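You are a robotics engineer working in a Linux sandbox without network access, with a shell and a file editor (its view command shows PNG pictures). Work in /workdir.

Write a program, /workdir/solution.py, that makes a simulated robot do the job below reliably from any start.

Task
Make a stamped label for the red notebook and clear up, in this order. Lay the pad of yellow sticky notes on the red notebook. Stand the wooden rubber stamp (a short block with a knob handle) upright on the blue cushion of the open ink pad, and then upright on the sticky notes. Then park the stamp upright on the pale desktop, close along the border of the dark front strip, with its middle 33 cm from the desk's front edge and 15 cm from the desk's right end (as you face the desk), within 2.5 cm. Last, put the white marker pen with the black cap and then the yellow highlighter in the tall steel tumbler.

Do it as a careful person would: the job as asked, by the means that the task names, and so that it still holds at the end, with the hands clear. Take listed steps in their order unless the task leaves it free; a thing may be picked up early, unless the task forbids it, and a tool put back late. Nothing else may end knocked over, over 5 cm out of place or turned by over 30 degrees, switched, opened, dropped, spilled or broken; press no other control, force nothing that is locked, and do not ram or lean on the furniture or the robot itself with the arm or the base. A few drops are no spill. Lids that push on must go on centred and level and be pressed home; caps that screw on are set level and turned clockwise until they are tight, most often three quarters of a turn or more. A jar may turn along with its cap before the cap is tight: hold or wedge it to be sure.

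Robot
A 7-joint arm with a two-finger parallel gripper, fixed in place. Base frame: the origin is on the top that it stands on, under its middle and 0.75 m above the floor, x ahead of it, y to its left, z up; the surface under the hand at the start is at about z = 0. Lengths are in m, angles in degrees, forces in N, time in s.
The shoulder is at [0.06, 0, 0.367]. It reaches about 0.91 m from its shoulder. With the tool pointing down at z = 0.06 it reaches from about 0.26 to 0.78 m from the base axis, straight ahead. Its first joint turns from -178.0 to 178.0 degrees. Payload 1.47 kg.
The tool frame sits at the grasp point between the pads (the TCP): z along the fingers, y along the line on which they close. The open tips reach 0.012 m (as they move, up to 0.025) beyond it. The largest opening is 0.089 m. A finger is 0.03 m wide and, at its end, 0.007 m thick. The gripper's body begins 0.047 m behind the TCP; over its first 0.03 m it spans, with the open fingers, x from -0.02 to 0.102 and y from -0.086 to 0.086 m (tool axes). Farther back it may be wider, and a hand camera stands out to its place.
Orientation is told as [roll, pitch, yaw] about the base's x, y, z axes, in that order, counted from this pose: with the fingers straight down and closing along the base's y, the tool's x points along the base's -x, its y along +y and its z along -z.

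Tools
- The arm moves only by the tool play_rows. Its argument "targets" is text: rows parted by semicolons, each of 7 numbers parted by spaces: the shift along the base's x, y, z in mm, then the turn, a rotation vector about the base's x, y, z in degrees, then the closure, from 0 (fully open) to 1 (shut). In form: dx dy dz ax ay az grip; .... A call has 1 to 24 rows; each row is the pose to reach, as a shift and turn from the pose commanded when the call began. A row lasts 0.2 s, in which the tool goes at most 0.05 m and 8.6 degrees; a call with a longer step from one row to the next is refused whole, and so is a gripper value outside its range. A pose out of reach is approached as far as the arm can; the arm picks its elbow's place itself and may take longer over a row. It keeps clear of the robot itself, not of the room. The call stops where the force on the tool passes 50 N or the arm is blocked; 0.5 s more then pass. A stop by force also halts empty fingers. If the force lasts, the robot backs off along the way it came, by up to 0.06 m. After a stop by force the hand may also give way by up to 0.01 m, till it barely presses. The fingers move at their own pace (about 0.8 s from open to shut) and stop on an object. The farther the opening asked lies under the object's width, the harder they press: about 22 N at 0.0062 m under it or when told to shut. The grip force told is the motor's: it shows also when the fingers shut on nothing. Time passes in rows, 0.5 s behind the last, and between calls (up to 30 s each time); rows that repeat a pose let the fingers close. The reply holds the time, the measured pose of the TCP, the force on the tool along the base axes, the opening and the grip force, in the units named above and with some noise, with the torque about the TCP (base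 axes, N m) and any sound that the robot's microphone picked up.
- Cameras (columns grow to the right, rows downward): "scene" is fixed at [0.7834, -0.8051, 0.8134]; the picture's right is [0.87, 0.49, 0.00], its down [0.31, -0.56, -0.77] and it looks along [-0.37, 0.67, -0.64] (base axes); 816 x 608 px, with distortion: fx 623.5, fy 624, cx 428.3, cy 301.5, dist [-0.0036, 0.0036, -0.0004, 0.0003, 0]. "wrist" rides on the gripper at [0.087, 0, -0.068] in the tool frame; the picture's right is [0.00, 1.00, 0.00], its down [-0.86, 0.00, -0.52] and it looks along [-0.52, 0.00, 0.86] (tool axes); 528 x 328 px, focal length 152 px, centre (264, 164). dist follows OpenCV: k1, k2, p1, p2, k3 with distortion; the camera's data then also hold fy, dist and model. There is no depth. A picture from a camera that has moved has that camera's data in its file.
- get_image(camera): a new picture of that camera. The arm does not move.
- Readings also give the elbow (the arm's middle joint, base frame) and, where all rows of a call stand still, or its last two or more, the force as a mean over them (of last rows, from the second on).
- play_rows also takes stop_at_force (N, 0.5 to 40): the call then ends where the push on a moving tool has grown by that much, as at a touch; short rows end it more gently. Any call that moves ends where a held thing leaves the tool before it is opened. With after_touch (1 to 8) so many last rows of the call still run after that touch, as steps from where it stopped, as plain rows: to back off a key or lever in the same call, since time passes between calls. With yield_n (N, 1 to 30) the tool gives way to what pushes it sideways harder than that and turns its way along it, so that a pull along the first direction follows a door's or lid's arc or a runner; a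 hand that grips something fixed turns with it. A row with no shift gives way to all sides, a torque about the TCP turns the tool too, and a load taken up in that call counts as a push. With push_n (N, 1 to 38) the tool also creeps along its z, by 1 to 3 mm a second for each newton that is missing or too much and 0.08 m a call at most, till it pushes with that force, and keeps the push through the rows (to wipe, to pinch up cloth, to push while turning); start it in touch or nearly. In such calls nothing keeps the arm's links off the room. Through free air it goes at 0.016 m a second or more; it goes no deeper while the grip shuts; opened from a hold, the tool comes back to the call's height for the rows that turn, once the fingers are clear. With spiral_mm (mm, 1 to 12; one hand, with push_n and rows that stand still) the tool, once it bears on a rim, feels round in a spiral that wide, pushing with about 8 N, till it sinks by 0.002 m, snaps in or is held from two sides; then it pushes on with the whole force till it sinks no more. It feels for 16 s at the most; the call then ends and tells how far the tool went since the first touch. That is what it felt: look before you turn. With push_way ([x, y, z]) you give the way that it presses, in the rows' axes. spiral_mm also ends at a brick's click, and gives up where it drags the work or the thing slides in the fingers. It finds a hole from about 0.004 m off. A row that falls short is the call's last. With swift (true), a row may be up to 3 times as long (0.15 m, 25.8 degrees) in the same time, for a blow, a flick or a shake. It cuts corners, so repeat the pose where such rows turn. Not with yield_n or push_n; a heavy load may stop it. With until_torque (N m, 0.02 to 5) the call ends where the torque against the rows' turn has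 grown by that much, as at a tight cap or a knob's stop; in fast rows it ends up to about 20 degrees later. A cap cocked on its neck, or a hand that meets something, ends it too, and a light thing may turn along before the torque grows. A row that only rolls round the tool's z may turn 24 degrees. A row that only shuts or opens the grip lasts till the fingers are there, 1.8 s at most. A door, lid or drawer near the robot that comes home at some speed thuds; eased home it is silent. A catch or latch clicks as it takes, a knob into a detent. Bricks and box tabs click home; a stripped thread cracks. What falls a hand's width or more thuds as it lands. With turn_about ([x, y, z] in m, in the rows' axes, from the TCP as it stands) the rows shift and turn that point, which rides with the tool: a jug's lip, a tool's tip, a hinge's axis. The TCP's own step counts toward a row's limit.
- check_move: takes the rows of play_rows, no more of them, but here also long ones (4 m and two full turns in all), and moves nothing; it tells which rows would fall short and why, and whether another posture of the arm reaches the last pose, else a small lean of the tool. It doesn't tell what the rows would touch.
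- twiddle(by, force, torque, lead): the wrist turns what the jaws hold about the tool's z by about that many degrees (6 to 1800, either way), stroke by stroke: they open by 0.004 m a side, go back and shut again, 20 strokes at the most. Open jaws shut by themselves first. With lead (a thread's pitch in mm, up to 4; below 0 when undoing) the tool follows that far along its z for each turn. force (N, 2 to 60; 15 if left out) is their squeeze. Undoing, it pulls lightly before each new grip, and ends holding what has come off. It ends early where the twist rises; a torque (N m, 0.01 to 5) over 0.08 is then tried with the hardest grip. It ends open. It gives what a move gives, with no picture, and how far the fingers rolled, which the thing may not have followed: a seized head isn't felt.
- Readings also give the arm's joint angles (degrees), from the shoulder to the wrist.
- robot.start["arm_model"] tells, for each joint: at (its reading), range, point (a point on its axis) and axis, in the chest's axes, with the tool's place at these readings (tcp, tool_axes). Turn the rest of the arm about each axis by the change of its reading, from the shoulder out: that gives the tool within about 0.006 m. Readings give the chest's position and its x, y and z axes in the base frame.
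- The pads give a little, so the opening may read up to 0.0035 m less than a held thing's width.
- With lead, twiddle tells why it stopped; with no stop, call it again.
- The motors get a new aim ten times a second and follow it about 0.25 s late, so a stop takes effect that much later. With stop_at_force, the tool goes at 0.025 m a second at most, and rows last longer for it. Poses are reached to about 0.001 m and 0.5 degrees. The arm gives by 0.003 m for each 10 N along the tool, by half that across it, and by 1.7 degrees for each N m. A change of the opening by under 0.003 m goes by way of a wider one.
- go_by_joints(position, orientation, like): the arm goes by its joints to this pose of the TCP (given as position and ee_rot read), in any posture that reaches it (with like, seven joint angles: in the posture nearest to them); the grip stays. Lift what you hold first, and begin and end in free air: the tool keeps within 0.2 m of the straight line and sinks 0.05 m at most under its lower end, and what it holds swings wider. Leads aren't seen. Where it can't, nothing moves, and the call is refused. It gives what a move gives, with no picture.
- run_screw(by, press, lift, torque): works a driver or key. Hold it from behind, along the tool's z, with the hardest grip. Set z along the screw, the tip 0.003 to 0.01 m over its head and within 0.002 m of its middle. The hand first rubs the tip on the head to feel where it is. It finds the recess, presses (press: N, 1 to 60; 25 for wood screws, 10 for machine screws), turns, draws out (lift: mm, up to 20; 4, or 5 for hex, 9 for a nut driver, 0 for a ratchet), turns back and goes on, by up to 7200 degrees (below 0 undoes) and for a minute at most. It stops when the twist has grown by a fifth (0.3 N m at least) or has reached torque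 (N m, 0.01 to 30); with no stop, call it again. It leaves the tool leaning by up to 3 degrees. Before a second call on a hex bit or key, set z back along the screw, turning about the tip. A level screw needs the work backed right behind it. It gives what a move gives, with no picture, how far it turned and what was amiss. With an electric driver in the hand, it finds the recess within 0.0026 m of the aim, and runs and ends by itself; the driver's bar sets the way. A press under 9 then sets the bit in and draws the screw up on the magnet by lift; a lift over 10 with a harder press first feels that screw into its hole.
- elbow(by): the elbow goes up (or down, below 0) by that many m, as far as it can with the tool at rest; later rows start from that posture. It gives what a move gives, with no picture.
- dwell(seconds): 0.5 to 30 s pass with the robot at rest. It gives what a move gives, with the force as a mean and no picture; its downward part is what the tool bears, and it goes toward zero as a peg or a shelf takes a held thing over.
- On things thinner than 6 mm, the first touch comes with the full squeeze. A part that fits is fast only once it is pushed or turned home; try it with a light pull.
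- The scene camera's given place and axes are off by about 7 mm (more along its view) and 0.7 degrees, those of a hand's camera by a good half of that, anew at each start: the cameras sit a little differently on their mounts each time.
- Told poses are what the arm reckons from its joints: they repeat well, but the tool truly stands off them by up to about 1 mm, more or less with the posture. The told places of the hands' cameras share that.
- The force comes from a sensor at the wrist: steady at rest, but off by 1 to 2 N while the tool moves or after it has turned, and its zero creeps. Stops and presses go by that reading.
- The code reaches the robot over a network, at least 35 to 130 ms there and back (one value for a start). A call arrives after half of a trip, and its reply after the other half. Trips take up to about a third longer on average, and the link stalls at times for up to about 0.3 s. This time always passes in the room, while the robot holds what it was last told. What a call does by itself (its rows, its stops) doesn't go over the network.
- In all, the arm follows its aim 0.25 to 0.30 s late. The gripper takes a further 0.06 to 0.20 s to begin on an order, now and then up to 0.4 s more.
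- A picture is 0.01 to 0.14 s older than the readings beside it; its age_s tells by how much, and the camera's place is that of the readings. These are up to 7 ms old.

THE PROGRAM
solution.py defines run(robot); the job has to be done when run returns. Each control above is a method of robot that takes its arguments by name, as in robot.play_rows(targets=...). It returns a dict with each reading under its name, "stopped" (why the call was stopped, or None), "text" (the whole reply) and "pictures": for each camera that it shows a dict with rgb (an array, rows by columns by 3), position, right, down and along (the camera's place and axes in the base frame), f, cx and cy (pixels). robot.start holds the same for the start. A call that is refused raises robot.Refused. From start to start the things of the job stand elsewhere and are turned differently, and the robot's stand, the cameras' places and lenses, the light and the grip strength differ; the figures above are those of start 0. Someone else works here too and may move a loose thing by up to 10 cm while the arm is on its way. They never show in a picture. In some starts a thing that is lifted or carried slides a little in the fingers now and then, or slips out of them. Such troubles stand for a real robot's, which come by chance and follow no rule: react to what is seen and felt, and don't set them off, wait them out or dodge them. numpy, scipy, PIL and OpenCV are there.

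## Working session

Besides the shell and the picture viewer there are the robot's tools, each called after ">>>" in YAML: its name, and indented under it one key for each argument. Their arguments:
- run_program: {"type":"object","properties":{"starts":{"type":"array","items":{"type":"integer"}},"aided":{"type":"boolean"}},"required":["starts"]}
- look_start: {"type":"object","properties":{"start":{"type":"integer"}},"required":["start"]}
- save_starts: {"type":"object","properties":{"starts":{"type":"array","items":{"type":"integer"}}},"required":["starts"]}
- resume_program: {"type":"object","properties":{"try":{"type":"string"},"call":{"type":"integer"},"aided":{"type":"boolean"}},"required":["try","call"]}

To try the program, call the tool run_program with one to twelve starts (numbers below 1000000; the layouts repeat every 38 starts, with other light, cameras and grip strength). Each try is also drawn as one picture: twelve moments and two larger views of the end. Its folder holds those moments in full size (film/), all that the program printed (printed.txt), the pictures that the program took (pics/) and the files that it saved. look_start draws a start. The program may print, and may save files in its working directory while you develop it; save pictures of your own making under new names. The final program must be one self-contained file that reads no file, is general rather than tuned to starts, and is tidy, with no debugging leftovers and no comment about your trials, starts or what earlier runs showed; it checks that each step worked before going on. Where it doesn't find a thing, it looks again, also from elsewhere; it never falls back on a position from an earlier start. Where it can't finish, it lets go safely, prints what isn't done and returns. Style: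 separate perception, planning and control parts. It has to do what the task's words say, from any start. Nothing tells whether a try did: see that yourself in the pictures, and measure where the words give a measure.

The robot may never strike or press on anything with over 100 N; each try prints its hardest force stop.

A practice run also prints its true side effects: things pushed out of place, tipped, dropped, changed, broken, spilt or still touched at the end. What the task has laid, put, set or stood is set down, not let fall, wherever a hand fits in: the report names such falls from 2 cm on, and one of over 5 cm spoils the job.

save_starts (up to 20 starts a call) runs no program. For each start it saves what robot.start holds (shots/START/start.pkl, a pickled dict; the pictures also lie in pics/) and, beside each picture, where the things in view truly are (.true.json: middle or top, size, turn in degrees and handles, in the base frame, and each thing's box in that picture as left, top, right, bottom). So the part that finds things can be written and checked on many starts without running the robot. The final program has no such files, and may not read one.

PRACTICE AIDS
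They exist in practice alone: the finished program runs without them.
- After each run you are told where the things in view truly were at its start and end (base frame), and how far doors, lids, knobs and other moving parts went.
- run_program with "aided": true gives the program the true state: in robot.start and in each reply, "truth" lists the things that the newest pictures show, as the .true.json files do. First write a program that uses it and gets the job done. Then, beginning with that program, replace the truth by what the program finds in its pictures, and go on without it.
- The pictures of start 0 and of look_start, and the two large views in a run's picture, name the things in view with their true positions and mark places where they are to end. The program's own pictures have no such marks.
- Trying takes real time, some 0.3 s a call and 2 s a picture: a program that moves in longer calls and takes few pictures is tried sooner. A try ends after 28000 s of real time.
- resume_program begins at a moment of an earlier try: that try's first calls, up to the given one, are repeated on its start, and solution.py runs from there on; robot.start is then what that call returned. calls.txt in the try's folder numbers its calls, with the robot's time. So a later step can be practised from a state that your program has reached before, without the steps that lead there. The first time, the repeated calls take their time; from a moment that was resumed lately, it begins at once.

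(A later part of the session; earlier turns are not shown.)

View /workdir/dev/m0.jpg

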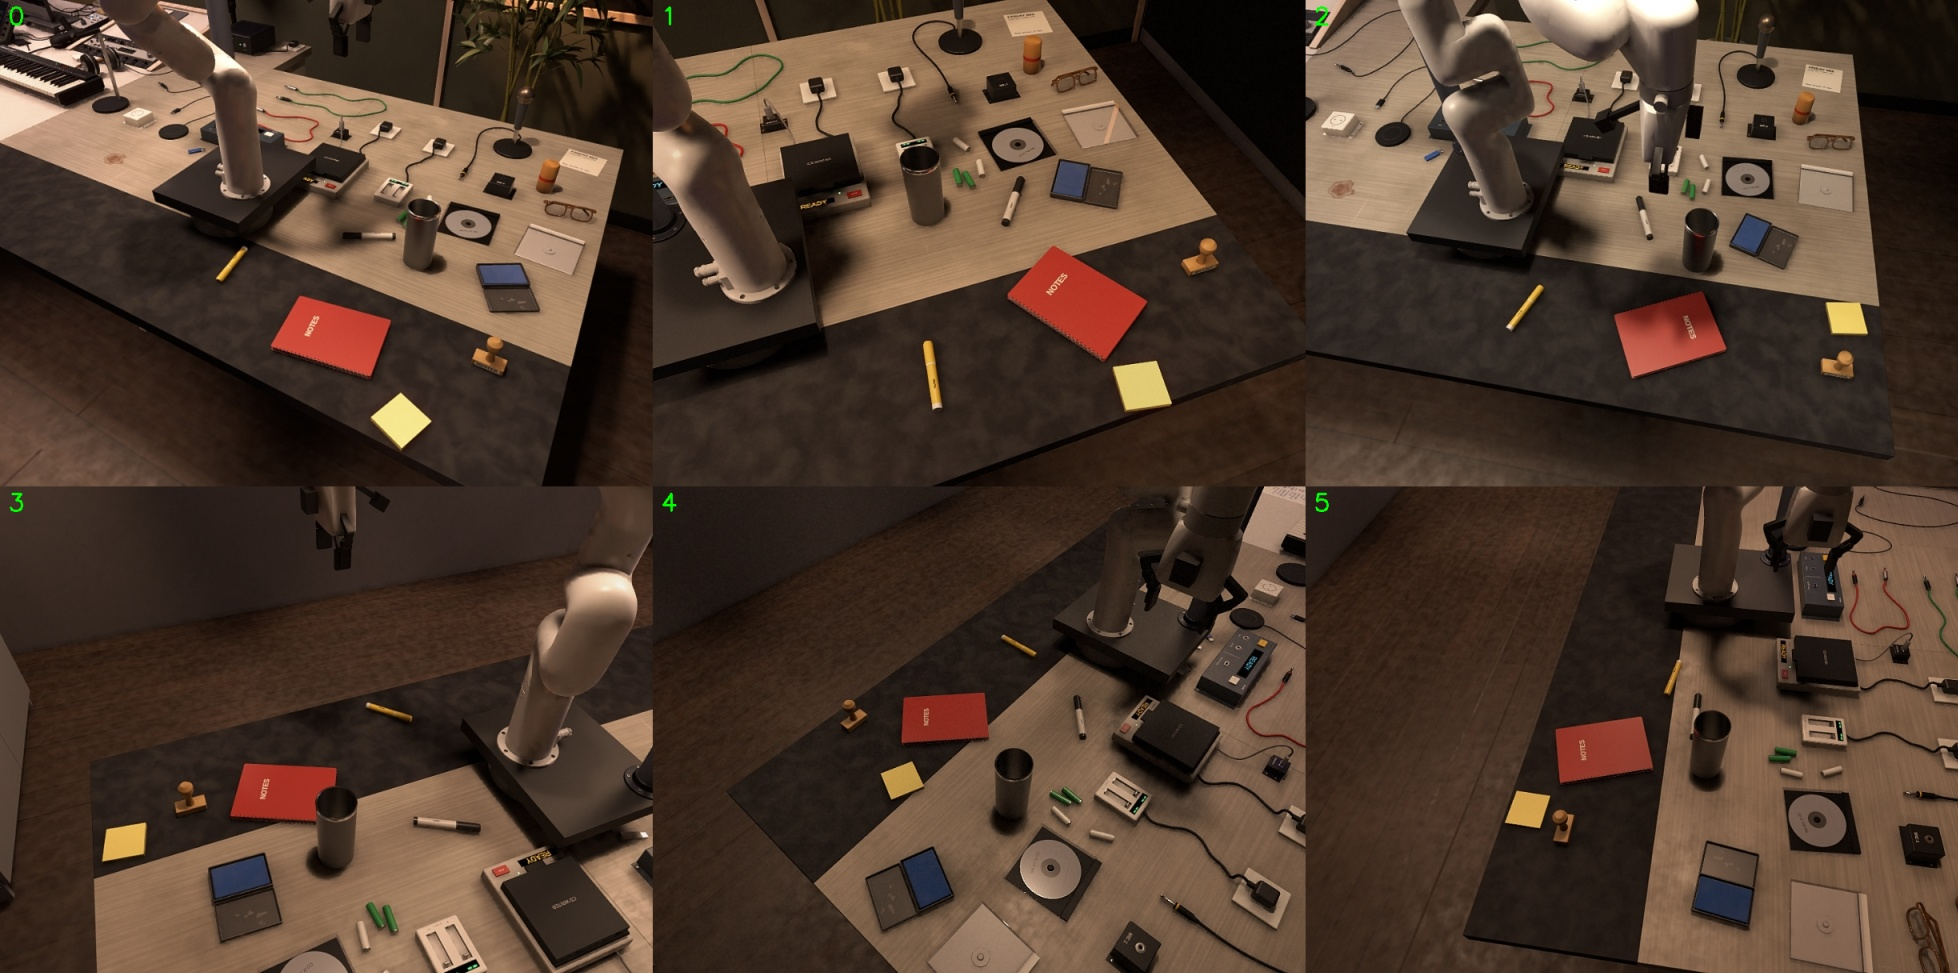

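View /workdir/dev/m6.jpg

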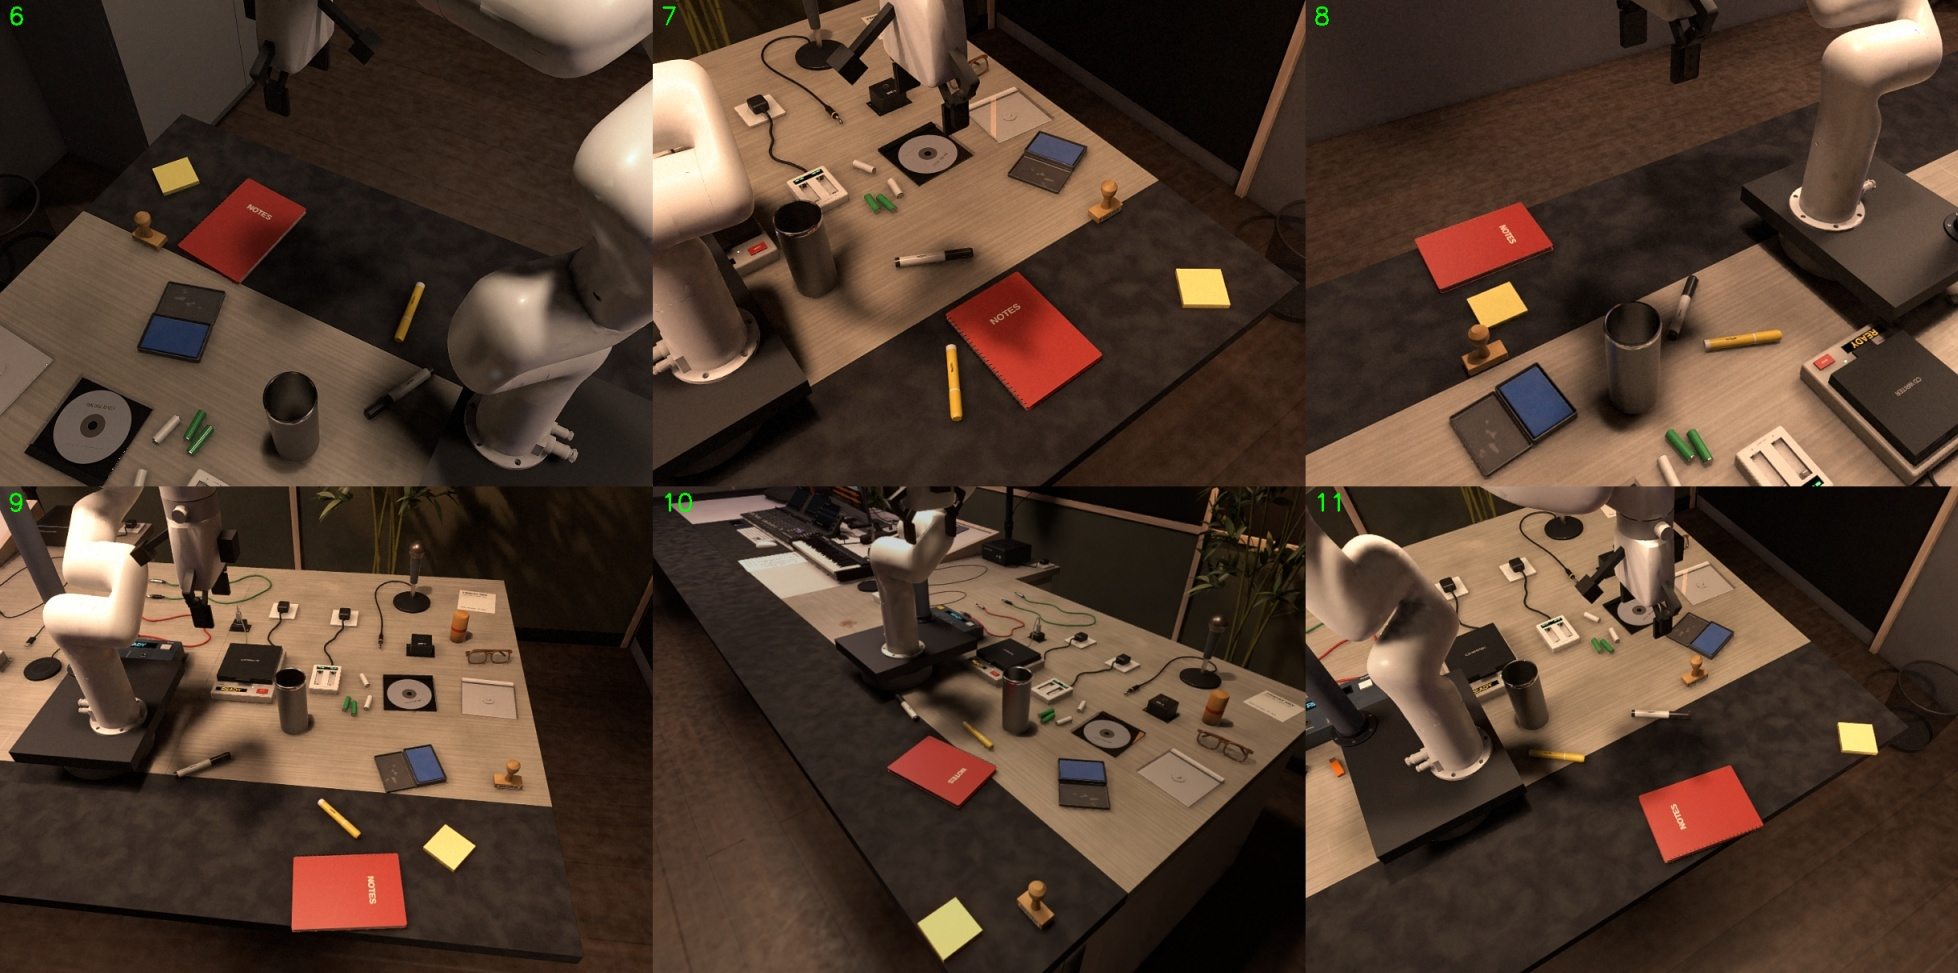

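```bash
cd /workdir; cat > dev/tab2.py <<'E'
import pickle,json,numpy as np
for s in range(38):
    d=pickle.load(open(f'shots/{s}/start.pkl','rb'))
    T={}
    for c in ('scene','wrist'):
        for t in json.load(open(f'shots/{s}/pics/000_{c}.true.json'))['things']:
            T.setdefault(t['name'],t)
    m=d['arm_model']; sh=np.array(d['chest position'])+np.array(d['chest axes']).T@np.array(m['point'][0])
    o=[]
    for n in ['sticky notes','rubber stamp','ink pad','notebook','marker pen','highlighter','steel tumbler']:
        c=np.array(T[n].get('centre') or T[n].get('top'))
        o.append(f"{n[:6]} {np.linalg.norm(c-sh):.3f}/{np.linalg.norm((c-sh)[:2]):.3f}")
    print(s,np.round(sh,3),np.round(np.array(d['chest axes'])[0],2),' '.join(o), d['joint angles'])
E
python3 dev/tab2.py
```

```text
0 [0.06  0.    0.367] [1. 0. 0.] sticky 0.779/0.689 rubber 0.784/0.712 ink pa 0.750/0.661 notebo 0.586/0.462 marker 0.484/0.325 highli 0.406/0.191 steel  0.543/0.460 [59.3, -44.2, -19.6, 127.4, -13.6, 94.9, -136.4]
1 [0.06  0.    0.367] [1. 0. 0.] sticky 0.755/0.662 rubber 0.863/0.799 ink pa 0.737/0.646 notebo 0.657/0.549 marker 0.621/0.508 highli 0.486/0.329 steel  0.446/0.341 [30.5, -3.7, 6.3, 96.7, 0.4, 87.0, -143.3]
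2 [0.06  0.    0.367] [1. 0. 0.] sticky 0.897/0.820 rubber 0.885/0.822 ink pa 0.690/0.593 notebo 0.601/0.481 marker 0.485/0.328 highli 0.433/0.243 steel  0.546/0.465 [-43.1, -15.9, 23.4, 119.0, 6.5, 75.8, 157.8]
3 [ 0.06  -0.     0.367] [1. 0. 0.] sticky 0.913/0.839 rubber 0.785/0.714 ink pa 0.725/0.634 notebo 0.628/0.515 marker 0.421/0.221 highli 0.499/0.347 steel  0.532/0.448 [-35.0, -6.2, -8.8, 104.0, -0.9, 82.1, 136.4]
4 [0.06  0.    0.367] [1. 0. 0.] sticky 0.770/0.680 rubber 0.783/0.711 ink pa 0.873/0.798 notebo 0.620/0.505 marker 0.447/0.268 highli 0.432/0.241 steel  0.637/0.569 [47.0, -21.6, -6.5, 124.4, -2.5, 77.0, -138.5]
5 [0.06  0.    0.367] [1. 0. 0.] sticky 0.848/0.767 rubber 0.830/0.763 ink pa 0.889/0.816 notebo 0.663/0.557 marker 0.524/0.382 highli 0.453/0.278 steel  0.592/0.517 [59.8, -34.7, -25.5, 135.5, -14.6, 76.8, -138.2]
6 [0.06  0.    0.367] [1. 0. 0.] sticky 0.891/0.814 rubber 0.798/0.727 ink pa 0.657/0.554 notebo 0.708/0.610 marker 0.397/0.172 highli 0.449/0.270 steel  0.419/0.305 [-46.3, -14.4, 24.5, 106.8, 6.0, 86.4, 157.2]
7 [0.06  0.    0.367] [1. 0. 0.] sticky 0.841/0.759 rubber 0.768/0.695 ink pa 0.817/0.737 notebo 0.567/0.438 marker 0.517/0.373 highli 0.487/0.330 steel  0.357/0.212 [-102.3, -58.8, 47.4, 121.7, 40.3, 102.7, 117.7]
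8 [0.06  0.    0.367] [1. 0. 0.] sticky 0.674/0.569 rubber 0.685/0.602 ink pa 0.665/0.563 notebo 0.705/0.606 marker 0.456/0.282 highli 0.443/0.260 steel  0.528/0.443 [83.9, -49.0, -48.5, 111.6, -35.5, 102.8, -141.6]
9 [ 0.06  -0.     0.367] [1. 0. 0.] sticky 0.867/0.787 rubber 0.955/0.897 ink pa 0.792/0.709 notebo 0.740/0.647 marker 0.410/0.199 highli 0.658/0.552 steel  0.491/0.399 [-94.1, -50.8, 43.8, 115.0, 33.6, 103.9, 126.1]
10 [ 0.06  -0.     0.367] [1. 0. 0.] sticky 0.903/0.827 rubber 0.904/0.843 ink pa 0.727/0.636 notebo 0.570/0.441 marker 0.395/0.168 highli 0.513/0.368 steel  0.496/0.404 [-77.2, -58.2, 33.1, 124.0, 29.1, 107.2, 131.1]
11 [ 0.06  -0.     0.367] [1. 0. 0.] sticky 0.916/0.842 rubber 0.646/0.556 ink pa 0.757/0.670 notebo 0.602/0.482 marker 0.560/0.430 highli 0.400/0.179 steel  0.344/0.190 [-40.4, -21.3, 17.1, 126.0, 6.4, 74.5, 153.9]
12 [0.06  0.    0.367] [1. 0. 0.] sticky 0.744/0.650 rubber 0.730/0.652 ink pa 0.683/0.585 notebo 0.559/0.428 marker 0.411/0.202 highli 0.416/0.212 steel  0.412/0.295 [-60.2, -10.9, 4.2, 109.0, 0.8, 81.7, 123.8]
13 [ 0.06  -0.     0.367] [1. 0. 0.] sticky 0.902/0.826 rubber 0.729/0.651 ink pa 0.833/0.755 notebo 0.586/0.462 marker 0.421/0.222 highli 0.399/0.176 steel  0.570/0.492 [-40.3, -25.1, 0.2, 121.5, 0.1, 83.7, 139.9]
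14 [0.06  0.    0.367] [1. 0. 0.] sticky 0.827/0.743 rubber 0.857/0.792 ink pa 0.664/0.563 notebo 0.616/0.500 marker 0.405/0.190 highli 0.543/0.408 steel  0.657/0.591 [68.6, -41.9, -42.7, 134.0, -27.4, 80.6, -141.0]
15 [0.06  0.    0.367] [1. 0. 0.] sticky 0.910/0.835 rubber 0.882/0.818 ink pa 0.821/0.741 notebo 0.655/0.547 marker 0.504/0.354 highli 0.464/0.295 steel  0.530/0.445 [-38.4, -31.9, 4.8, 125.3, 2.5, 86.5, 145.5]
16 [0.06  0.    0.367] [1. 0. 0.] sticky 0.892/0.815 rubber 0.853/0.788 ink pa 0.856/0.780 notebo 0.577/0.451 marker 0.490/0.334 highli 0.397/0.172 steel  0.610/0.538 [36.7, -9.9, 0.6, 118.5, 0.1, 71.3, -142.8]
17 [0.06  0.    0.367] [1. 0. 0.] sticky 0.913/0.839 rubber 0.808/0.738 ink pa 0.679/0.580 notebo 0.588/0.465 marker 0.454/0.279 highli 0.405/0.190 steel  0.494/0.402 [-39.5, -17.9, 15.5, 109.2, 4.7, 88.1, 155.1]
18 [0.06  0.    0.367] [1. 0. 0.] sticky 0.916/0.841 rubber 0.587/0.487 ink pa 0.656/0.553 notebo 0.569/0.441 marker 0.401/0.182 highli 0.525/0.384 steel  0.418/0.303 [86.8, -37.0, -51.3, 111.3, -28.1, 93.6, -140.0]
19 [ 0.06  -0.     0.367] [1. 0. 0.] sticky 0.873/0.794 rubber 0.695/0.613 ink pa 0.835/0.757 notebo 0.694/0.593 marker 0.523/0.381 highli 0.394/0.164 steel  0.420/0.306 [-93.8, -51.0, 41.2, 120.2, 31.4, 100.9, 121.5]
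20 [0.06  0.    0.367] [1. 0. 0.] sticky 0.850/0.770 rubber 0.694/0.611 ink pa 0.699/0.604 notebo 0.552/0.419 marker 0.498/0.345 highli 0.508/0.361 steel  0.530/0.446 [-97.5, -45.7, 53.6, 116.0, 35.3, 94.4, 128.9]
21 [0.06  0.    0.367] [1. 0. 0.] sticky 0.853/0.772 rubber 0.694/0.611 ink pa 0.676/0.577 notebo 0.566/0.437 marker 0.412/0.205 highli 0.435/0.247 steel  0.502/0.412 [-68.2, -30.2, 5.6, 136.8, 3.1, 73.4, 115.8]
22 [0.06  0.    0.367] [1. 0. 0.] sticky 0.871/0.792 rubber 0.529/0.415 ink pa 0.684/0.586 notebo 0.541/0.404 marker 0.373/0.103 highli 0.538/0.402 steel  0.379/0.248 [-101.3, -2.2, 1.2, 111.5, 0.0, 70.6, 79.9]
23 [0.06  0.    0.367] [1. 0. 0.] sticky 0.877/0.798 rubber 0.737/0.660 ink pa 0.770/0.685 notebo 0.493/0.337 marker 0.592/0.472 highli 0.400/0.179 steel  0.398/0.276 [-42.3, -27.1, -1.7, 119.0, -0.8, 88.2, 136.1]
24 [0.06  0.    0.367] [1. 0. 0.] sticky 0.914/0.839 rubber 0.754/0.678 ink pa 0.733/0.642 notebo 0.633/0.520 marker 0.463/0.293 highli 0.461/0.290 steel  0.378/0.245 [-63.9, -18.4, 3.5, 116.6, 1.2, 81.7, 119.2]
25 [0.06  0.    0.367] [1. 0. 0.] sticky 0.764/0.672 rubber 0.698/0.616 ink pa 0.640/0.534 notebo 0.583/0.458 marker 0.473/0.309 highli 0.416/0.212 steel  0.415/0.299 [-55.8, -13.9, 24.2, 120.1, 5.9, 72.7, 146.2]
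26 [0.06  0.    0.367] [1. 0. 0.] sticky 0.889/0.812 rubber 0.836/0.769 ink pa 0.673/0.573 notebo 0.570/0.442 marker 0.399/0.176 highli 0.497/0.345 steel  0.385/0.257 [78.5, -52.8, -47.3, 127.4, -36.0, 93.5, -137.2]
27 [ 0.06  -0.     0.367] [1. 0. 0.] sticky 0.862/0.782 rubber 0.657/0.569 ink pa 0.844/0.766 notebo 0.666/0.561 marker 0.380/0.129 highli 0.566/0.438 steel  0.442/0.336 [51.0, -26.3, -10.5, 120.4, -4.7, 85.6, -138.2]
28 [ 0.06  -0.     0.367] [ 1. -0.  0.] sticky 0.908/0.833 rubber 0.824/0.756 ink pa 0.715/0.622 notebo 0.593/0.472 marker 0.542/0.407 highli 0.464/0.295 steel  0.444/0.339 [-32.8, -30.0, 16.2, 130.7, 8.2, 78.4, 159.8]
29 [0.06  0.    0.367] [1. 0. 0.] sticky 0.834/0.752 rubber 0.907/0.846 ink pa 0.698/0.603 notebo 0.553/0.420 marker 0.412/0.204 highli 0.592/0.472 steel  0.432/0.322 [60.0, -34.6, -25.4, 134.8, -14.5, 77.6, -138.2]
30 [0.06  0.    0.367] [1. 0. 0.] sticky 0.836/0.753 rubber 0.699/0.617 ink pa 0.737/0.647 notebo 0.599/0.479 marker 0.448/0.270 highli 0.555/0.424 steel  0.524/0.439 [72.0, -38.9, -40.2, 134.4, -24.4, 78.3, -136.1]
31 [ 0.06  -0.     0.367] [1. 0. 0.] sticky 0.665/0.558 rubber 0.811/0.741 ink pa 0.717/0.624 notebo 0.587/0.463 marker 0.495/0.342 highli 0.494/0.341 steel  0.529/0.444 [-42.0, -26.3, 5.8, 117.0, 2.6, 89.2, 143.1]
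32 [ 0.06  -0.     0.367] [1. 0. 0.] sticky 0.830/0.747 rubber 0.730/0.652 ink pa 0.690/0.593 notebo 0.580/0.455 marker 0.393/0.163 highli 0.572/0.446 steel  0.496/0.404 [64.0, -28.7, -26.4, 118.6, -12.3, 87.6, -139.0]
33 [0.06  0.    0.367] [1. 0. 0.] sticky 0.902/0.827 rubber 0.672/0.587 ink pa 0.782/0.698 notebo 0.637/0.525 marker 0.449/0.271 highli 0.422/0.223 steel  0.541/0.458 [-57.3, -2.5, -0.9, 100.3, 0.0, 82.2, 121.7]
34 [0.06  0.    0.367] [1. 0. 0.] sticky 0.891/0.814 rubber 0.749/0.673 ink pa 0.802/0.721 notebo 0.682/0.580 marker 0.522/0.380 highli 0.418/0.217 steel  0.552/0.471 [-70.9, -25.1, 4.2, 128.8, 1.8, 76.3, 112.5]
35 [0.06  0.    0.367] [1. 0. 0.] sticky 0.857/0.777 rubber 0.548/0.439 ink pa 0.742/0.653 notebo 0.573/0.446 marker 0.392/0.161 highli 0.445/0.264 steel  0.435/0.327 [65.4, -35.0, -33.2, 131.7, -18.6, 79.3, -139.2]
36 [0.06  0.    0.367] [ 1. -0.  0.] sticky 0.916/0.842 rubber 0.782/0.710 ink pa 0.789/0.706 notebo 0.580/0.454 marker 0.579/0.455 highli 0.407/0.193 steel  0.393/0.268 [54.8, -22.6, 6.4, 128.5, 2.4, 74.0, -119.8]
37 [0.06  0.    0.367] [1. 0. 0.] sticky 0.892/0.815 rubber 0.667/0.581 ink pa 0.684/0.586 notebo 0.557/0.425 marker 0.484/0.326 highli 0.379/0.124 steel  0.577/0.500 [67.0, -34.5, -32.4, 130.0, -17.9, 80.6, -137.6]
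```

View /workdir/dev/m18.jpg

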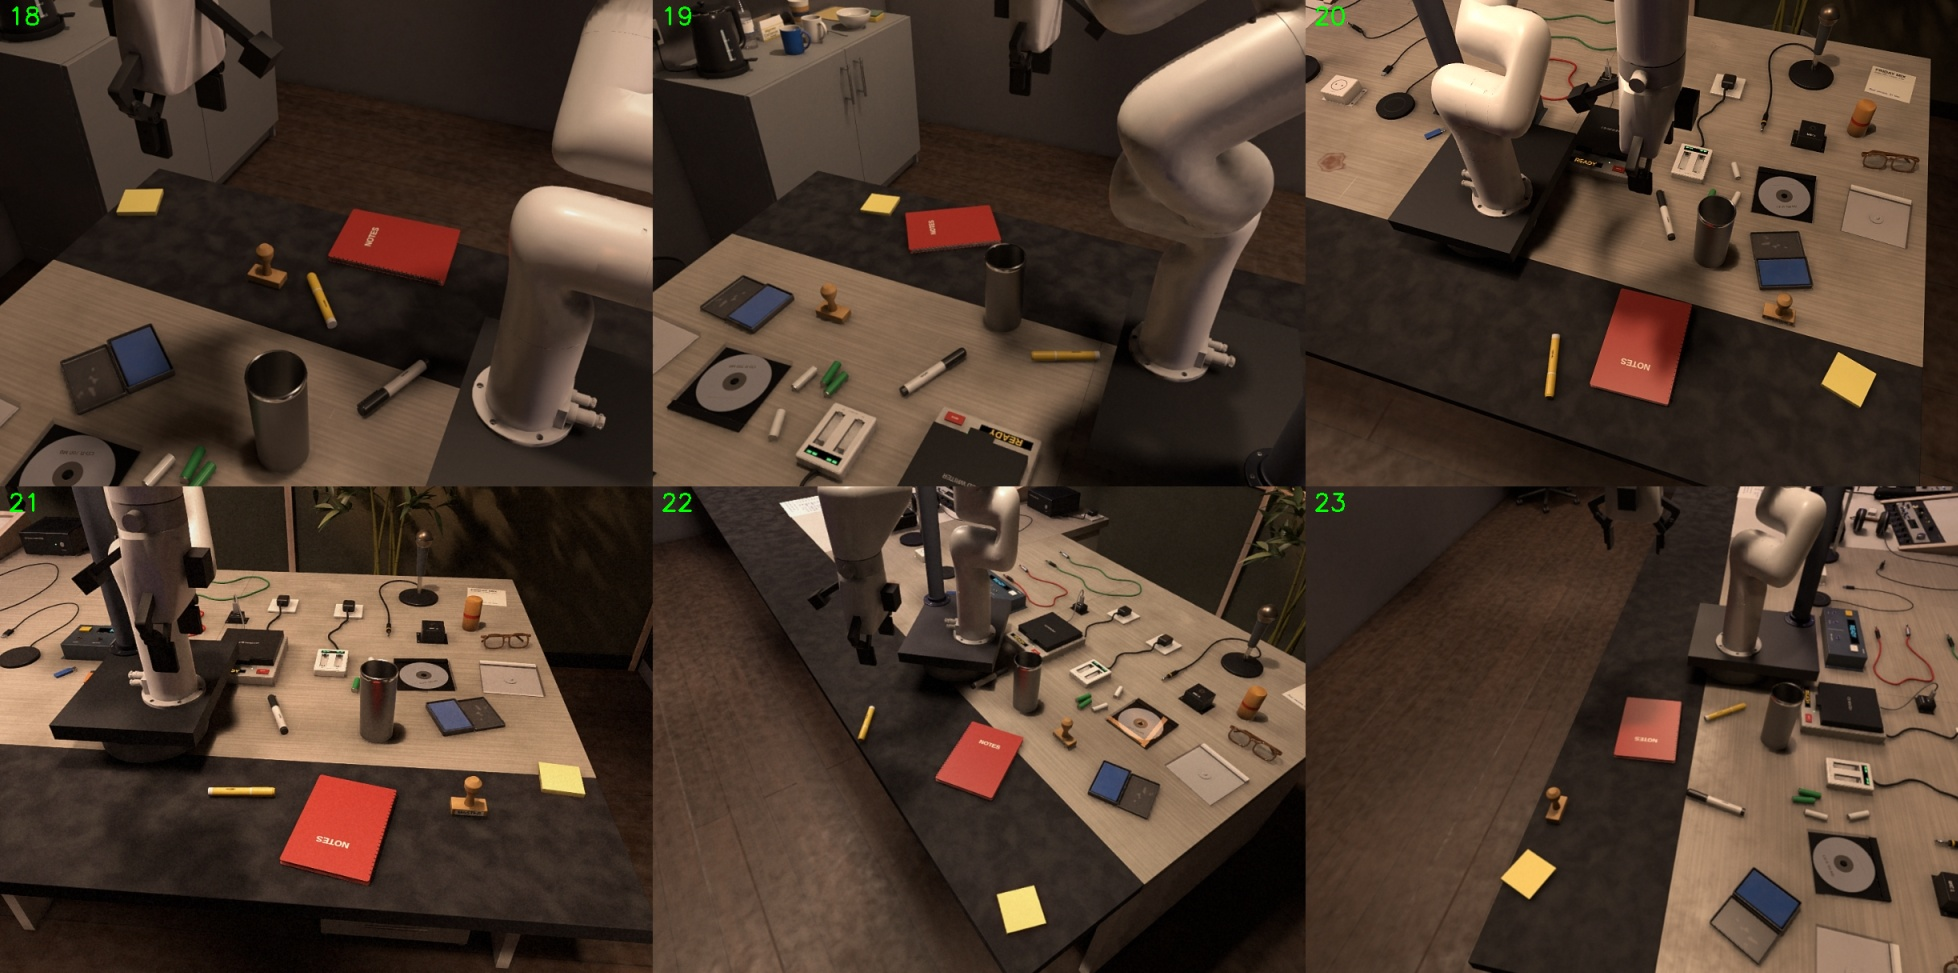

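View /workdir/dev/m30.jpg

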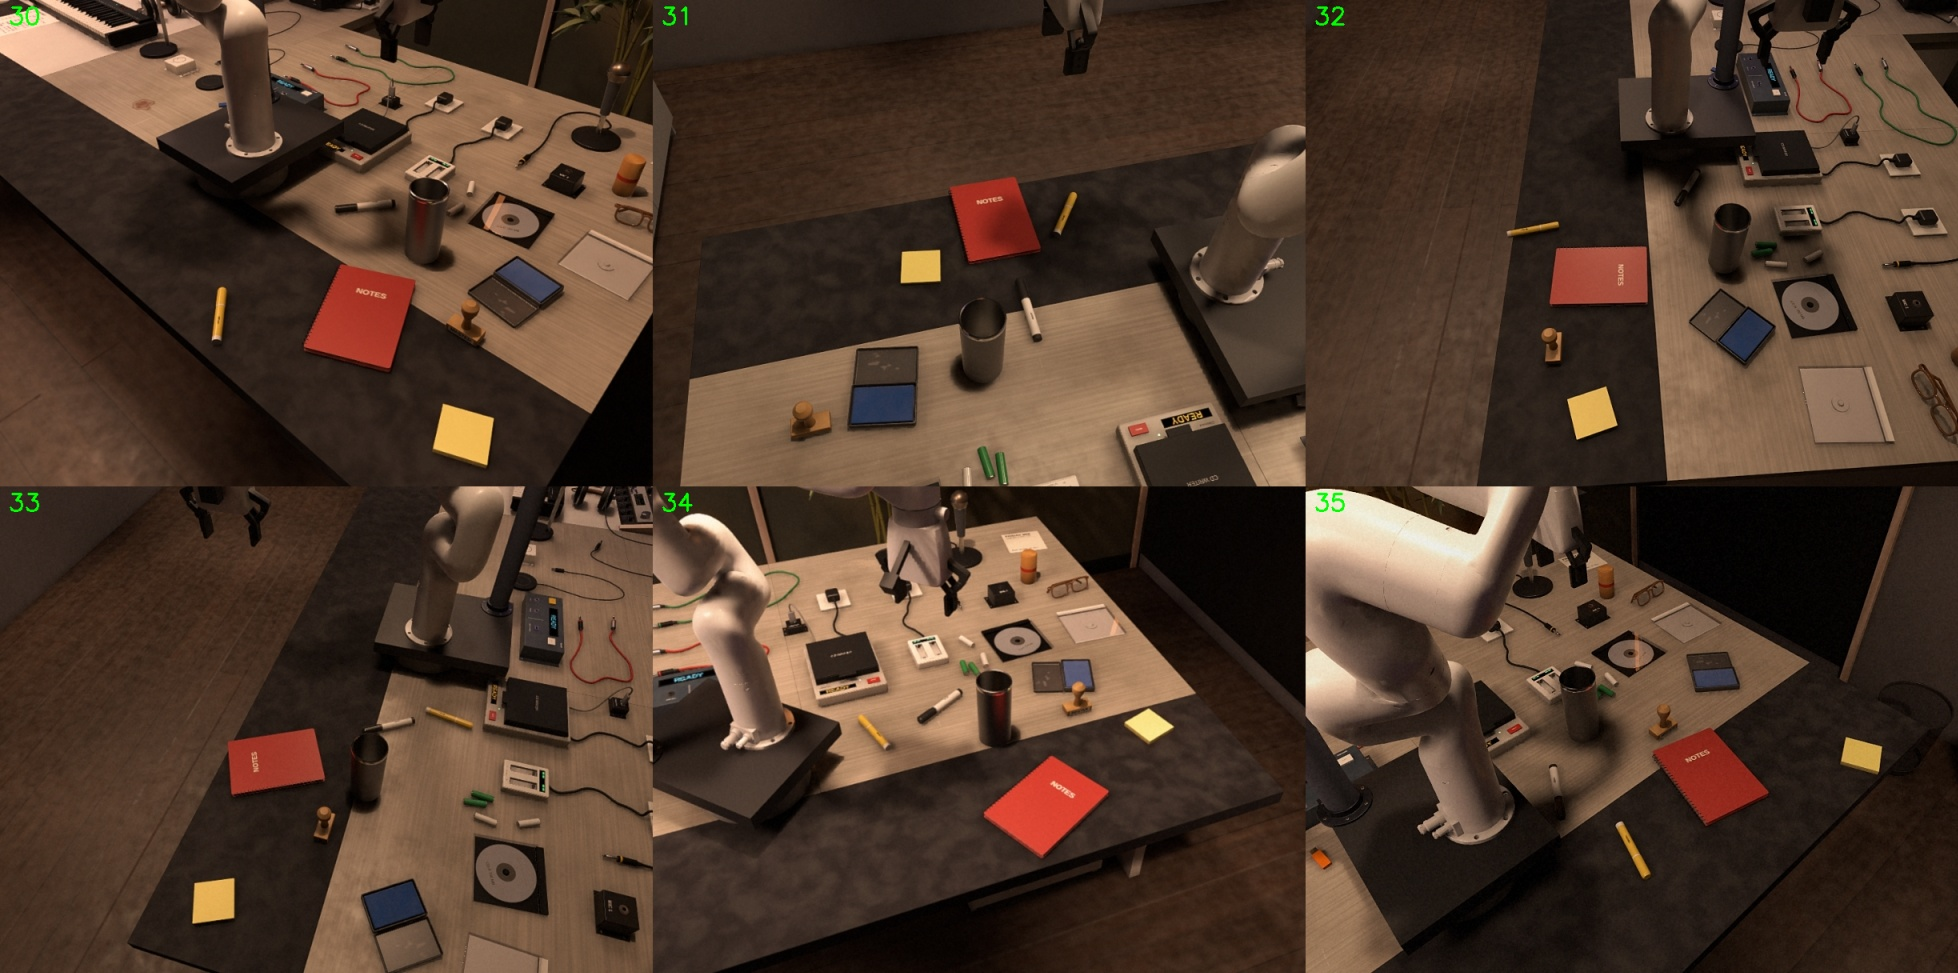

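```bash
cd /workdir; cat > dev/base.py <<'E'
import numpy as np, cv2, pickle, time
from scipy.spatial.transform import Rotation as Rot
R0=np.diag([-1.,1.,-1.])
def rot_of(r): return Rot.from_euler('xyz',r['ee_rot'],degrees=True).as_matrix()@R0
def rpy(r,p,y): return Rot.from_euler('xyz',[r,p,y],degrees=True).as_matrix()@R0
class Arm:
    def __init__(s,robot):
        s.r=robot; s.last=robot.start; s.grip=0.0; s.n=0; s.log=[]
    @property
    def p(s): return np.array(s.last['position'])
    @property
    def R(s): return rot_of(s.last)
    def rows(s,p,R,grip=None,step=0.04,ang=7):
        if grip is None: grip=s.grip
        d=np.array(p)-s.p; w=Rot.from_matrix(R@s.R.T).as_rotvec(degrees=True)
        n=int(max(1,np.ceil(np.linalg.norm(d)/step),np.ceil(np.linalg.norm(w)/ang)))
        return [np.r_[d*1000*k/n,w*k/n,grip] for k in range(1,n+1)]
    def txt(s,rows): return '; '.join(' '.join(f'{v:.3f}' for v in r) for r in rows)
    def go(s,p,R=None,grip=None,step=0.04,ang=7,**kw):
        if R is None: R=s.R
        for _ in range(6):
            rows=s.rows(p,R,grip,step,ang)
            s.last=s.r.play_rows(targets=s.txt(rows[:24]),**kw)
            if grip is not None: s.grip=grip
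            if len(rows)<=24 or s.last['stopped']: break
        s.show()
        return s.last
    def show(s):
        l=s.last
        print('t',l['time_s'],'p',l['position'],'r',l['ee_rot'],'F',l['force'],'gap',l['finger_gap'],l['grasp_force'],'q',l['joint angles'],'stop',l['stopped'])
    def setgrip(s,g):
        s.last=s.r.play_rows(targets=f'0 0 0 0 0 0 {g}'); s.grip=g; s.show()
    def pic(s,cam):
        r=s.r.get_image(camera=cam); s.log.append(r); return r['pictures'][cam]
    def dump(s):
        pickle.dump(s.log,open('log.pkl','wb'))
E
cat > dev/e1.py <<'E'
def run(robot):
    a=Arm(robot)
    print([m for m in dir(robot) if not m.startswith('_')])
    print(robot.start.get('truth'))
    # show the hand to the scene camera
    P=[0.5,-0.42,0.36]
    r=a.go(P,rpy(0,0,29)); print(r.keys()); print(r['text']); print(r['pictures'].keys())
    a.pic('scene'); a.pic('wrist')
    for g in (0.15,0.3,0.5,0.7,0.8,1.0):
        a.setgrip(g); a.pic('wrist')
    a.pic('scene')
    a.go(P,rpy(0,0,-61)); a.pic('scene')
    a.setgrip(0.75); a.pic('scene')
    a.setgrip(0); a.pic('scene')
    c=robot.check_move(targets='400 0 -300 0 0 0 0'); print(c)
    c=robot.check_move(targets='100 0 -100 0 0 0 0; 100 0 -100 0 0 170 0'); print(c)
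    a.go([0.62,-0.3,0.25],rpy(0,0,0))
    a.go([0.70,-0.152,0.12],rpy(0,0,0)); a.pic('wrist')
    a.go([0.70,-0.152,0.07],rpy(0,0,0)); a.pic('wrist')
    a.go([0.68,0.1,0.12],rpy(0,0,0)); a.pic('wrist')
    a.go([0.68,0.1,0.25],rpy(0,0,0))
    a.go([0.516,0.063,0.25],rpy(0,0,0)); a.pic('wrist')
    a.go([0.375,0.06,0.25],rpy(0,0,0)); a.pic('wrist')
    a.go([0.3,-0.15,0.25],rpy(0,0,-90)); a.pic('wrist')
    a.go([0.3,-0.15,0.15],rpy(0,0,-150)); a.pic('wrist')
    a.dump()
E
cat dev/base.py dev/e1.py > solution.py
```

```text
(no output)
```

>>> run_program:
  starts: [0]
  aided: true

```text
start 0: the program ran to its end; ended at 38 s after 40 calls; force stops 0; side effects: none; picture: runs/004_start0/film.png
truly, at the start (base frame, m): sticky notes middle [0.655, -0.348, 0.005], turned 160.0 degrees; notebook middle [0.453, -0.243, 0.007], turned 99.0 degrees; rubber stamp middle [0.756, -0.152, 0.039], turned 0.0 degrees; ink pad top [0.713, 0.104, 0.014], turned -150.0 degrees; marker pen middle [0.375, 0.082, 0.009], turned -151.0 degrees; steel tumbler middle [0.516, 0.063, 0.08], turned 106.0 degrees; highlighter middle [0.139, -0.174, 0.009], turned -82.0 degrees
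truly, at the end (base frame, m): sticky notes middle [0.655, -0.348, 0.005], turned 160.0 degrees; notebook middle [0.453, -0.243, 0.007], turned 99.0 degrees; rubber stamp middle [0.756, -0.152, 0.039], turned 0.0 degrees; ink pad top [0.713, 0.104, 0.014], turned -150.0 degrees; marker pen middle [0.375, 0.082, 0.009], turned -151.0 degrees; steel tumbler middle [0.516, 0.063, 0.08], turned 106.0 degrees; highlighter middle [0.139, -0.174, 0.009], turned -82.0 degrees; disc write button middle [0.194, 0.2, 0.032], slid to -0.0 (shut 0.0, open 0.002); rechargeable cell middle [0.438, 0.184, 0.007], turned 5.0 degrees; rechargeable cell middle [0.417, 0.199, 0.007], turned -6.0 degrees
truly, parts that move: white disc case lid turns from 0 (shut) to 170 (open) degrees: -0 at the start, -0 to -0 on the way, -0 at the end; black disc case lid turns from 0 (shut) to 170 (open) degrees: -0 at the start, -0 to -0 on the way, -0 at the end; disc write button slides from 0 (shut) to 2 (open) mm: -0 at the start, -0 to -0 on the way, -0 at the end; right charger spring contact slides from 0 (shut) to 4 (open) mm: -0 at the start, -0 to -0 on the way, -0 at the end; left charger spring contact slides from 0 (shut) to 4 (open) mm: -0 at the start, -0 to -0 on the way, -0 at the end
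 the last pose)', 'would fall short': 'row 2 (row 2: joint 7 at its end (1 is at the shoulder); short by 0.001 m and 128.0 degrees; another posture of the arm reaches the last pose)', 'truth': [{'name': 'sticky notes', 'centre': [0.655, -0.348, 0.005], 'size': [0.076, 0.076, 0.01], 'yaw': 160.0, 'tilt': 0, 'foot_top_z': [0.0, 0.01]}, {'name': 'notebook', 'centre': [0.453, -0.243, 0.007], 'size': [0.155, 0.21, 0.013], 'yaw': 99.0, 'tilt': 0, 'foot_top_z': [0.0, 0.013]}, {'name': 'rubber stamp', 'centre': [0.756, -0.152, 0.039], 'size': [0.062, 0.03, 0.078], 'yaw': 0.0, 'tilt': 0, 'foot_top_z': [0.0, 0.078]}, {'name': 'ink pad', 'top': [0.713, 0.104, 0.014], 'size': [0.096, 0.058], 'yaw': -150.0}, {'name': 'marker pen', 'centre': [0.375, 0.082, 0.009], 'size': [0.135, 0.02, 0.018], 'yaw': -151.0, 'tilt': 0, 'foot_top_z': [0.0, 0.018]}, {'name': 'steel tumbler', 'centre': [0.516, 0.063, 0.08], 'size': [0.074, 0.072, 0.16], 'yaw': 106.0, 'tilt': 0, 'foot_top_z': [0.0, 0.16]}, {'name': 'highlighter', 'centre': [0.139, -0.174, 0.009], 'size': [0.122, 0.017, 0.017], 'yaw': -82.0, 'tilt': 0, 'foot_top_z': [0.0, 0.017]}], 'pictures': {}}
t 20.4 p [0.6207, -0.3007, 0.2501] r [0.1, 0.0, -0.2] F [-0.1, 0.0, -0.2] gap 0.0888 0.0 q [111.3, -87.6, -72.0, 73.0, -92.9, 107.9, -175.5] stop None
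t 22.4 p [0.699, -0.151, 0.1198] r [0.1, 0.0, -0.1] F [-0.2, 0.3, 0.1] gap 0.0888 0.0 q [127.1, -96.6, -81.1, 71.2, -99.1, 96.3, -162.6] stop None
t 23.6 p [0.701, -0.1527, 0.0709] r [0.1, -0.1, -0.2] F [-0.1, -0.1, 0.2] gap 0.0888 0.1 q [127.5, -100.8, -83.0, 69.7, -102.5, 92.6, -163.6] stop None
t 25.8 p [0.6791, 0.1, 0.1194] r [-0.2, 0.1, 0.2] F [-0.1, 0.0, -0.2] gap 0.0888 0.1 q [143.1, -94.7, -84.8, 81.3, -95.6, 94.6, -136.2] stop None
t 27.6 p [0.6799, 0.1002, 0.2496] r [-0.1, 0.1, 0.2] F [-0.2, 0.0, 0.0] gap 0.0888 0.0 q [146.3, -85.0, -75.6, 75.8, -88.6, 105.3, -137.4] stop None
t 30.0 p [0.5168, 0.0643, 0.2506] r [0.3, -0.1, -0.3] F [-0.2, -0.1, -0.1] gap 0.0888 0.1 q [118.4, -91.7, -69.6, 118.8, -81.3, 108.3, -121.3] stop None
t 31.5 p [0.3746, 0.0599, 0.2498] r [-0.1, -0.6, 0.1] F [-0.2, 0.1, -0.2] gap 0.0888 0.1 q [102.3, -97.7, -63.5, 145.8, -72.5, 111.0, -110.6] stop None
t 34.9 p [0.3006, -0.1504, 0.2499] r [0.1, 0.6, -89.9] F [0.2, -0.3, -0.5] gap 0.0888 0.0 q [52.2, -96.1, -62.0, 151.7, -67.1, 107.9, -64.0] stop None
t 37.4 p [0.3004, -0.1505, 0.1504] r [-0.1, -0.1, -150.2] F [0.2, -0.1, -0.5] gap 0.0888 0.1 q [44.5, -93.2, -83.0, 158.5, -84.6, 95.6, -6.8] stop None
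```

```bash
cd /workdir/runs/004_start0; ls . pics | tr '\n' ' '; echo; cut -c1-700 printed.txt | head -42; cat calls.txt | cut -c1-120 | head -12
```

```text
.: calls.txt film film.png log.pkl pics printed.txt solution.py  pics: 000_scene.json 000_scene.png 000_wrist.json 000_wrist.png 002_scene.json 002_scene.png 003_wrist.json 003_wrist.png 005_wrist.json 005_wrist.png 007_wrist.json 007_wrist.png 009_wrist.json 009_wrist.png 012_wrist.json 012_wrist.png 014_wrist.json 014_wrist.png 016_wrist.json 016_wrist.png 017_scene.json 017_scene.png 019_scene.json 019_scene.png 021_scene.json 021_scene.png 023_scene.json 023_scene.png 029_wrist.json 029_wrist.png 031_wrist.json 031_wrist.png 033_wrist.json 033_wrist.png 037_wrist.json 037_wrist.png 039_wrist.json 039_wrist.png 042_wrist.json 042_wrist.png 044_wrist.json 044_wrist.png 
['Refused', 'start']
[{'name': 'sticky notes', 'centre': [0.655, -0.348, 0.005], 'size': [0.076, 0.076, 0.01], 'yaw': 160.0, 'tilt': 0, 'foot_top_z': [0.0, 0.01]}, {'name': 'notebook', 'centre': [0.453, -0.243, 0.007], 'size': [0.155, 0.21, 0.013], 'yaw': 99.0, 'tilt': 0, 'foot_top_z': [0.0, 0.013]}, {'name': 'rubber stamp', 'centre': [0.756, -0.152, 0.039], 'size': [0.062, 0.03, 0.078], 'yaw': 0.0, 'tilt': 0, 'foot_top_z': [0.0, 0.078]}, {'name': 'ink pad', 'top': [0.713, 0.104, 0.014], 'size': [0.096, 0.058], 'yaw': -150.0}, {'name': 'marker pen', 'centre': [0.375, 0.082, 0.009], 'size': [0.135, 0.02, 0.018], 'yaw': -151.0, 'tilt': 0, 'foot_top_z': [0.0, 0.018]}, {'name': 'steel tumbler', 'centre': [0.516, 0.0
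t 3.0 p [0.4331, -0.2431, 0.3958] r [0.3, -0.1, 19.3] F [-0.2, 0.0, 0.2] gap 0.0888 0.0 q [107.2, -102.5, -31.2, 104.1, -90.3, 149.6, -175.2] stop None
dict_keys(['stopped', 'text', 'time_s', 'position', 'ee_rot', 'force', 'wrist_torque', 'finger_gap', 'grasp_force', 'joint angles', 'elbow', 'out of reach, approached as far as the arm can', "joints allow a turn about the tool's z of", 'chest position', 'chest axes', 'truth', 'pictures'])
time_s: 3.0
position: [0.4331, -0.2431, 0.3958]
ee_rot: [0.3, -0.1, 19.3]
force: [-0.2, 0.0, 0.2]
wrist_torque: [0.0, -0.07, 0.0]
finger_gap: 0.0888
grasp_force: 0.0
joint angles: [107.2, -102.5, -31.2, 104.1, -90.3, 149.6, -175.2]
elbow: [0.1727, -0.275, 0.347]
out of reach, approached as far as the arm can: row 11 (row 11: joint 7 at its end (1 is at the shoulder); short by 0.037 m and 2.0 degrees)
joints allow a turn about the tool's z of: [350.0, 0.0]
chest position: [0.0001, -0.0, 0.3671]
chest axes: [[1.0, 0.0, 0.0], [0.0, 1.0, 0.0], [0.0, 0.0, 1.0]]
dict_keys([])
t 4.5 p [0.4328, -0.2429, 0.3961] r [0.1, 0.1, 19.3] F [-0.2, 0.0, 0.0] gap 0.076 0.0 q [107.2, -102.4, -31.2, 104.1, -90.3, 149.6, -175.1] stop None
t 5.8 p [0.4328, -0.243, 0.396] r [0.1, 0.1, 19.3] F [-0.3, 0.1, 0.1] gap 0.0619 0.2 q [107.2, -102.4, -31.2, 104.1, -90.3, 149.6, -175.1] stop None
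t 6.9 p [0.4328, -0.243, 0.396] r [0.1, 0.1, 19.3] F [0.0, 0.0, 0.2] gap 0.0449 0.0 q [107.2, -102.4, -31.2, 104.1, -90.3, 149.6, -175.1] stop None
t 8.3 p [0.4328, -0.243, 0.396] r [0.1, 0.1, 19.3] F [-0.2, 0.1, 0.1] gap 0.0268 0.0 q [107.2, -102.4, -31.2, 104.1, -90.3, 149.6, -175.1] stop None
t 9.6 p [0.4328, -0.243, 0.3959] r [0.1, 0.1, 19.3] F [-0.1, 0.1, 0.2] gap 0.018 0.1 q [107.2, -102.4, -31.3, 104.1, -90.3, 149.6, -175.1] stop None
t 10.7 p [0.4328, -0.243, 0.3959] r [0.1, 0.1, 19.3] F [-0.1, 0.1, 0.3] gap 0.0 17.7 q [107.2, -102.4, -31.3, 104.2, -90.3, 149.6, -175.1] stop None
t 14.0 p [0.5003, -0.4203, 0.3601] r [-0.3, 0.0, -60.7] F [0.0, 0.1, -0.6] gap 0.0 17.9 q [109.2, -94.0, -38.3, 70.3, -118.3, 135.8, -134.0] stop None
t 15.3 p [0.5001, -0.4204, 0.3599] r [-0.2, -0.1, -60.6] F [0.2, -0.1, -0.4] gap 0.0221 0.0 q [109.1, -94.1, -38.3, 70.5, -118.3, 135.7, -134.0] stop None
t 16.9 p [0.5001, -0.4204, 0.3599] r [-0.2, -0.1, -60.6] F [0.2, -0.1, -0.4] gap 0.0888 0.1 q [109.1, -94.1, -38.3, 70.6, -118.3, 135.7, -134.0] stop None
{'stopped': None, 'text': 'would fall short: row 1 (row 1: the arm is stretched; short by 0.336 m and 0.0 degrees; no clear posture reaches the last pose from here)', 'would fall short': 'row 1 (row 1: the arm is stretched; short by 0.336 m and 0.0 degrees; no clear posture reaches the last pose from here)', 'truth': [{'name': 'sticky notes', 'centre': [0.655, -0.348, 0.005], 'size': [0.076, 0.076, 0.01], 'yaw': 160.0, 'tilt': 0, 'foot_top_z': [0.0, 0.01]}, {'name': 'notebook', 'centre': [0.453, -0.243, 0.007], 'size': [0.155, 0.21, 0.013], 'yaw': 99.0, 'tilt': 0, 'foot_top_z': [0.0, 0.013]}, {'name': 'rubber stamp', 'centre': [0.756, -0.152, 0.039], 'size': [0.062, 0.03, 0.078], 'yaw': 0.0,
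{'stopped': None, 'text': 'would fall short: row 2 (row 2: joint 7 at its end (1 is at the shoulder); short by 0.001 m and 128.0 degrees; another posture of the arm reaches the last pose)', 'would fall short': 'row 2 (row 2: joint 7 at its end (1 is at the shoulder); short by 0.001 m and 128.0 degrees; another posture of the arm reaches the last pose)', 'truth': [{'name': 'sticky notes', 'centre': [0.655, -0.348, 0.005], 'size': [0.076, 0.076, 0.01], 'yaw': 160.0, 'tilt': 0, 'foot_top_z': [0.0, 0.01]}, {'name': 'notebook', 'centre': [0.453, -0.243, 0.007], 'size': [0.155, 0.21, 0.013], 'yaw': 99.0, 'tilt': 0, 'foot_top_z': [0.0, 0.013]}, {'name': 'rubber stamp', 'centre': [0.756, -0.152, 0.0
t 20.4 p [0.6207, -0.3007, 0.2501] r [0.1, 0.0, -0.2] F [-0.1, 0.0, -0.2] gap 0.0888 0.0 q [111.3, -87.6, -72.0, 73.0, -92.9, 107.9, -175.5] stop None
t 22.4 p [0.699, -0.151, 0.1198] r [0.1, 0.0, -0.1] F [-0.2, 0.3, 0.1] gap 0.0888 0.0 q [127.1, -96.6, -81.1, 71.2, -99.1, 96.3, -162.6] stop None
t 23.6 p [0.701, -0.1527, 0.0709] r [0.1, -0.1, -0.2] F [-0.1, -0.1, 0.2] gap 0.0888 0.1 q [127.5, -100.8, -83.0, 69.7, -102.5, 92.6, -163.6] stop None
t 25.8 p [0.6791, 0.1, 0.1194] r [-0.2, 0.1, 0.2] F [-0.1, 0.0, -0.2] gap 0.0888 0.1 q [143.1, -94.7, -84.8, 81.3, -95.6, 94.6, -136.2] stop None
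t 27.6 p [0.6799, 0.1002, 0.2496] r [-0.1, 0.1, 0.2] F [-0.2, 0.0, 0.0] gap 0.0888 0.0 q [146.3, -85.0, -75.6, 75.8, -88.6, 105.3, -137.4] stop None
t 30.0 p [0.5168, 0.0643, 0.2506] r [0.3, -0.1, -0.3] F [-0.2, -0.1, -0.1] gap 0.0888 0.1 q [118.4, -91.7, -69.6, 118.8, -81.3, 108.3, -121.3] stop None
t 31.5 p [0.3746, 0.0599, 0.2498] r [-0.1, -0.6, 0.1] F [-0.2, 0.1, -0.2] gap 0.0888 0.1 q [102.3, -97.7, -63.5, 145.8, -72.5, 111.0, -110.6] stop None
t 34.9 p [0.3006, -0.1504, 0.2499] r [0.1, 0.6, -89.9] F [0.2, -0.3, -0.5] gap 0.0888 0.0 q [52.2, -96.1, -62.0, 151.7, -67.1, 107.9, -64.0] stop None
t 37.4 p [0.3004, -0.1505, 0.1504] r [-0.1, -0.1, -150.2] F [0.2, -0.1, -0.5] gap 0.0888 0.1 q [44.5, -93.2, -83.0, 158.5, -84.6, 95.6, -6.8] stop None
1 3.0 s play_rows
2 3.1 s get_image
3 3.2 s get_image
4 4.5 s play_rows
5 4.5 s get_image
6 5.8 s play_rows
7 5.9 s get_image
8 6.9 s play_rows
9 7.0 s get_image
10 8.3 s play_rows
11 8.4 s get_image
12 9.6 s play_rows
```

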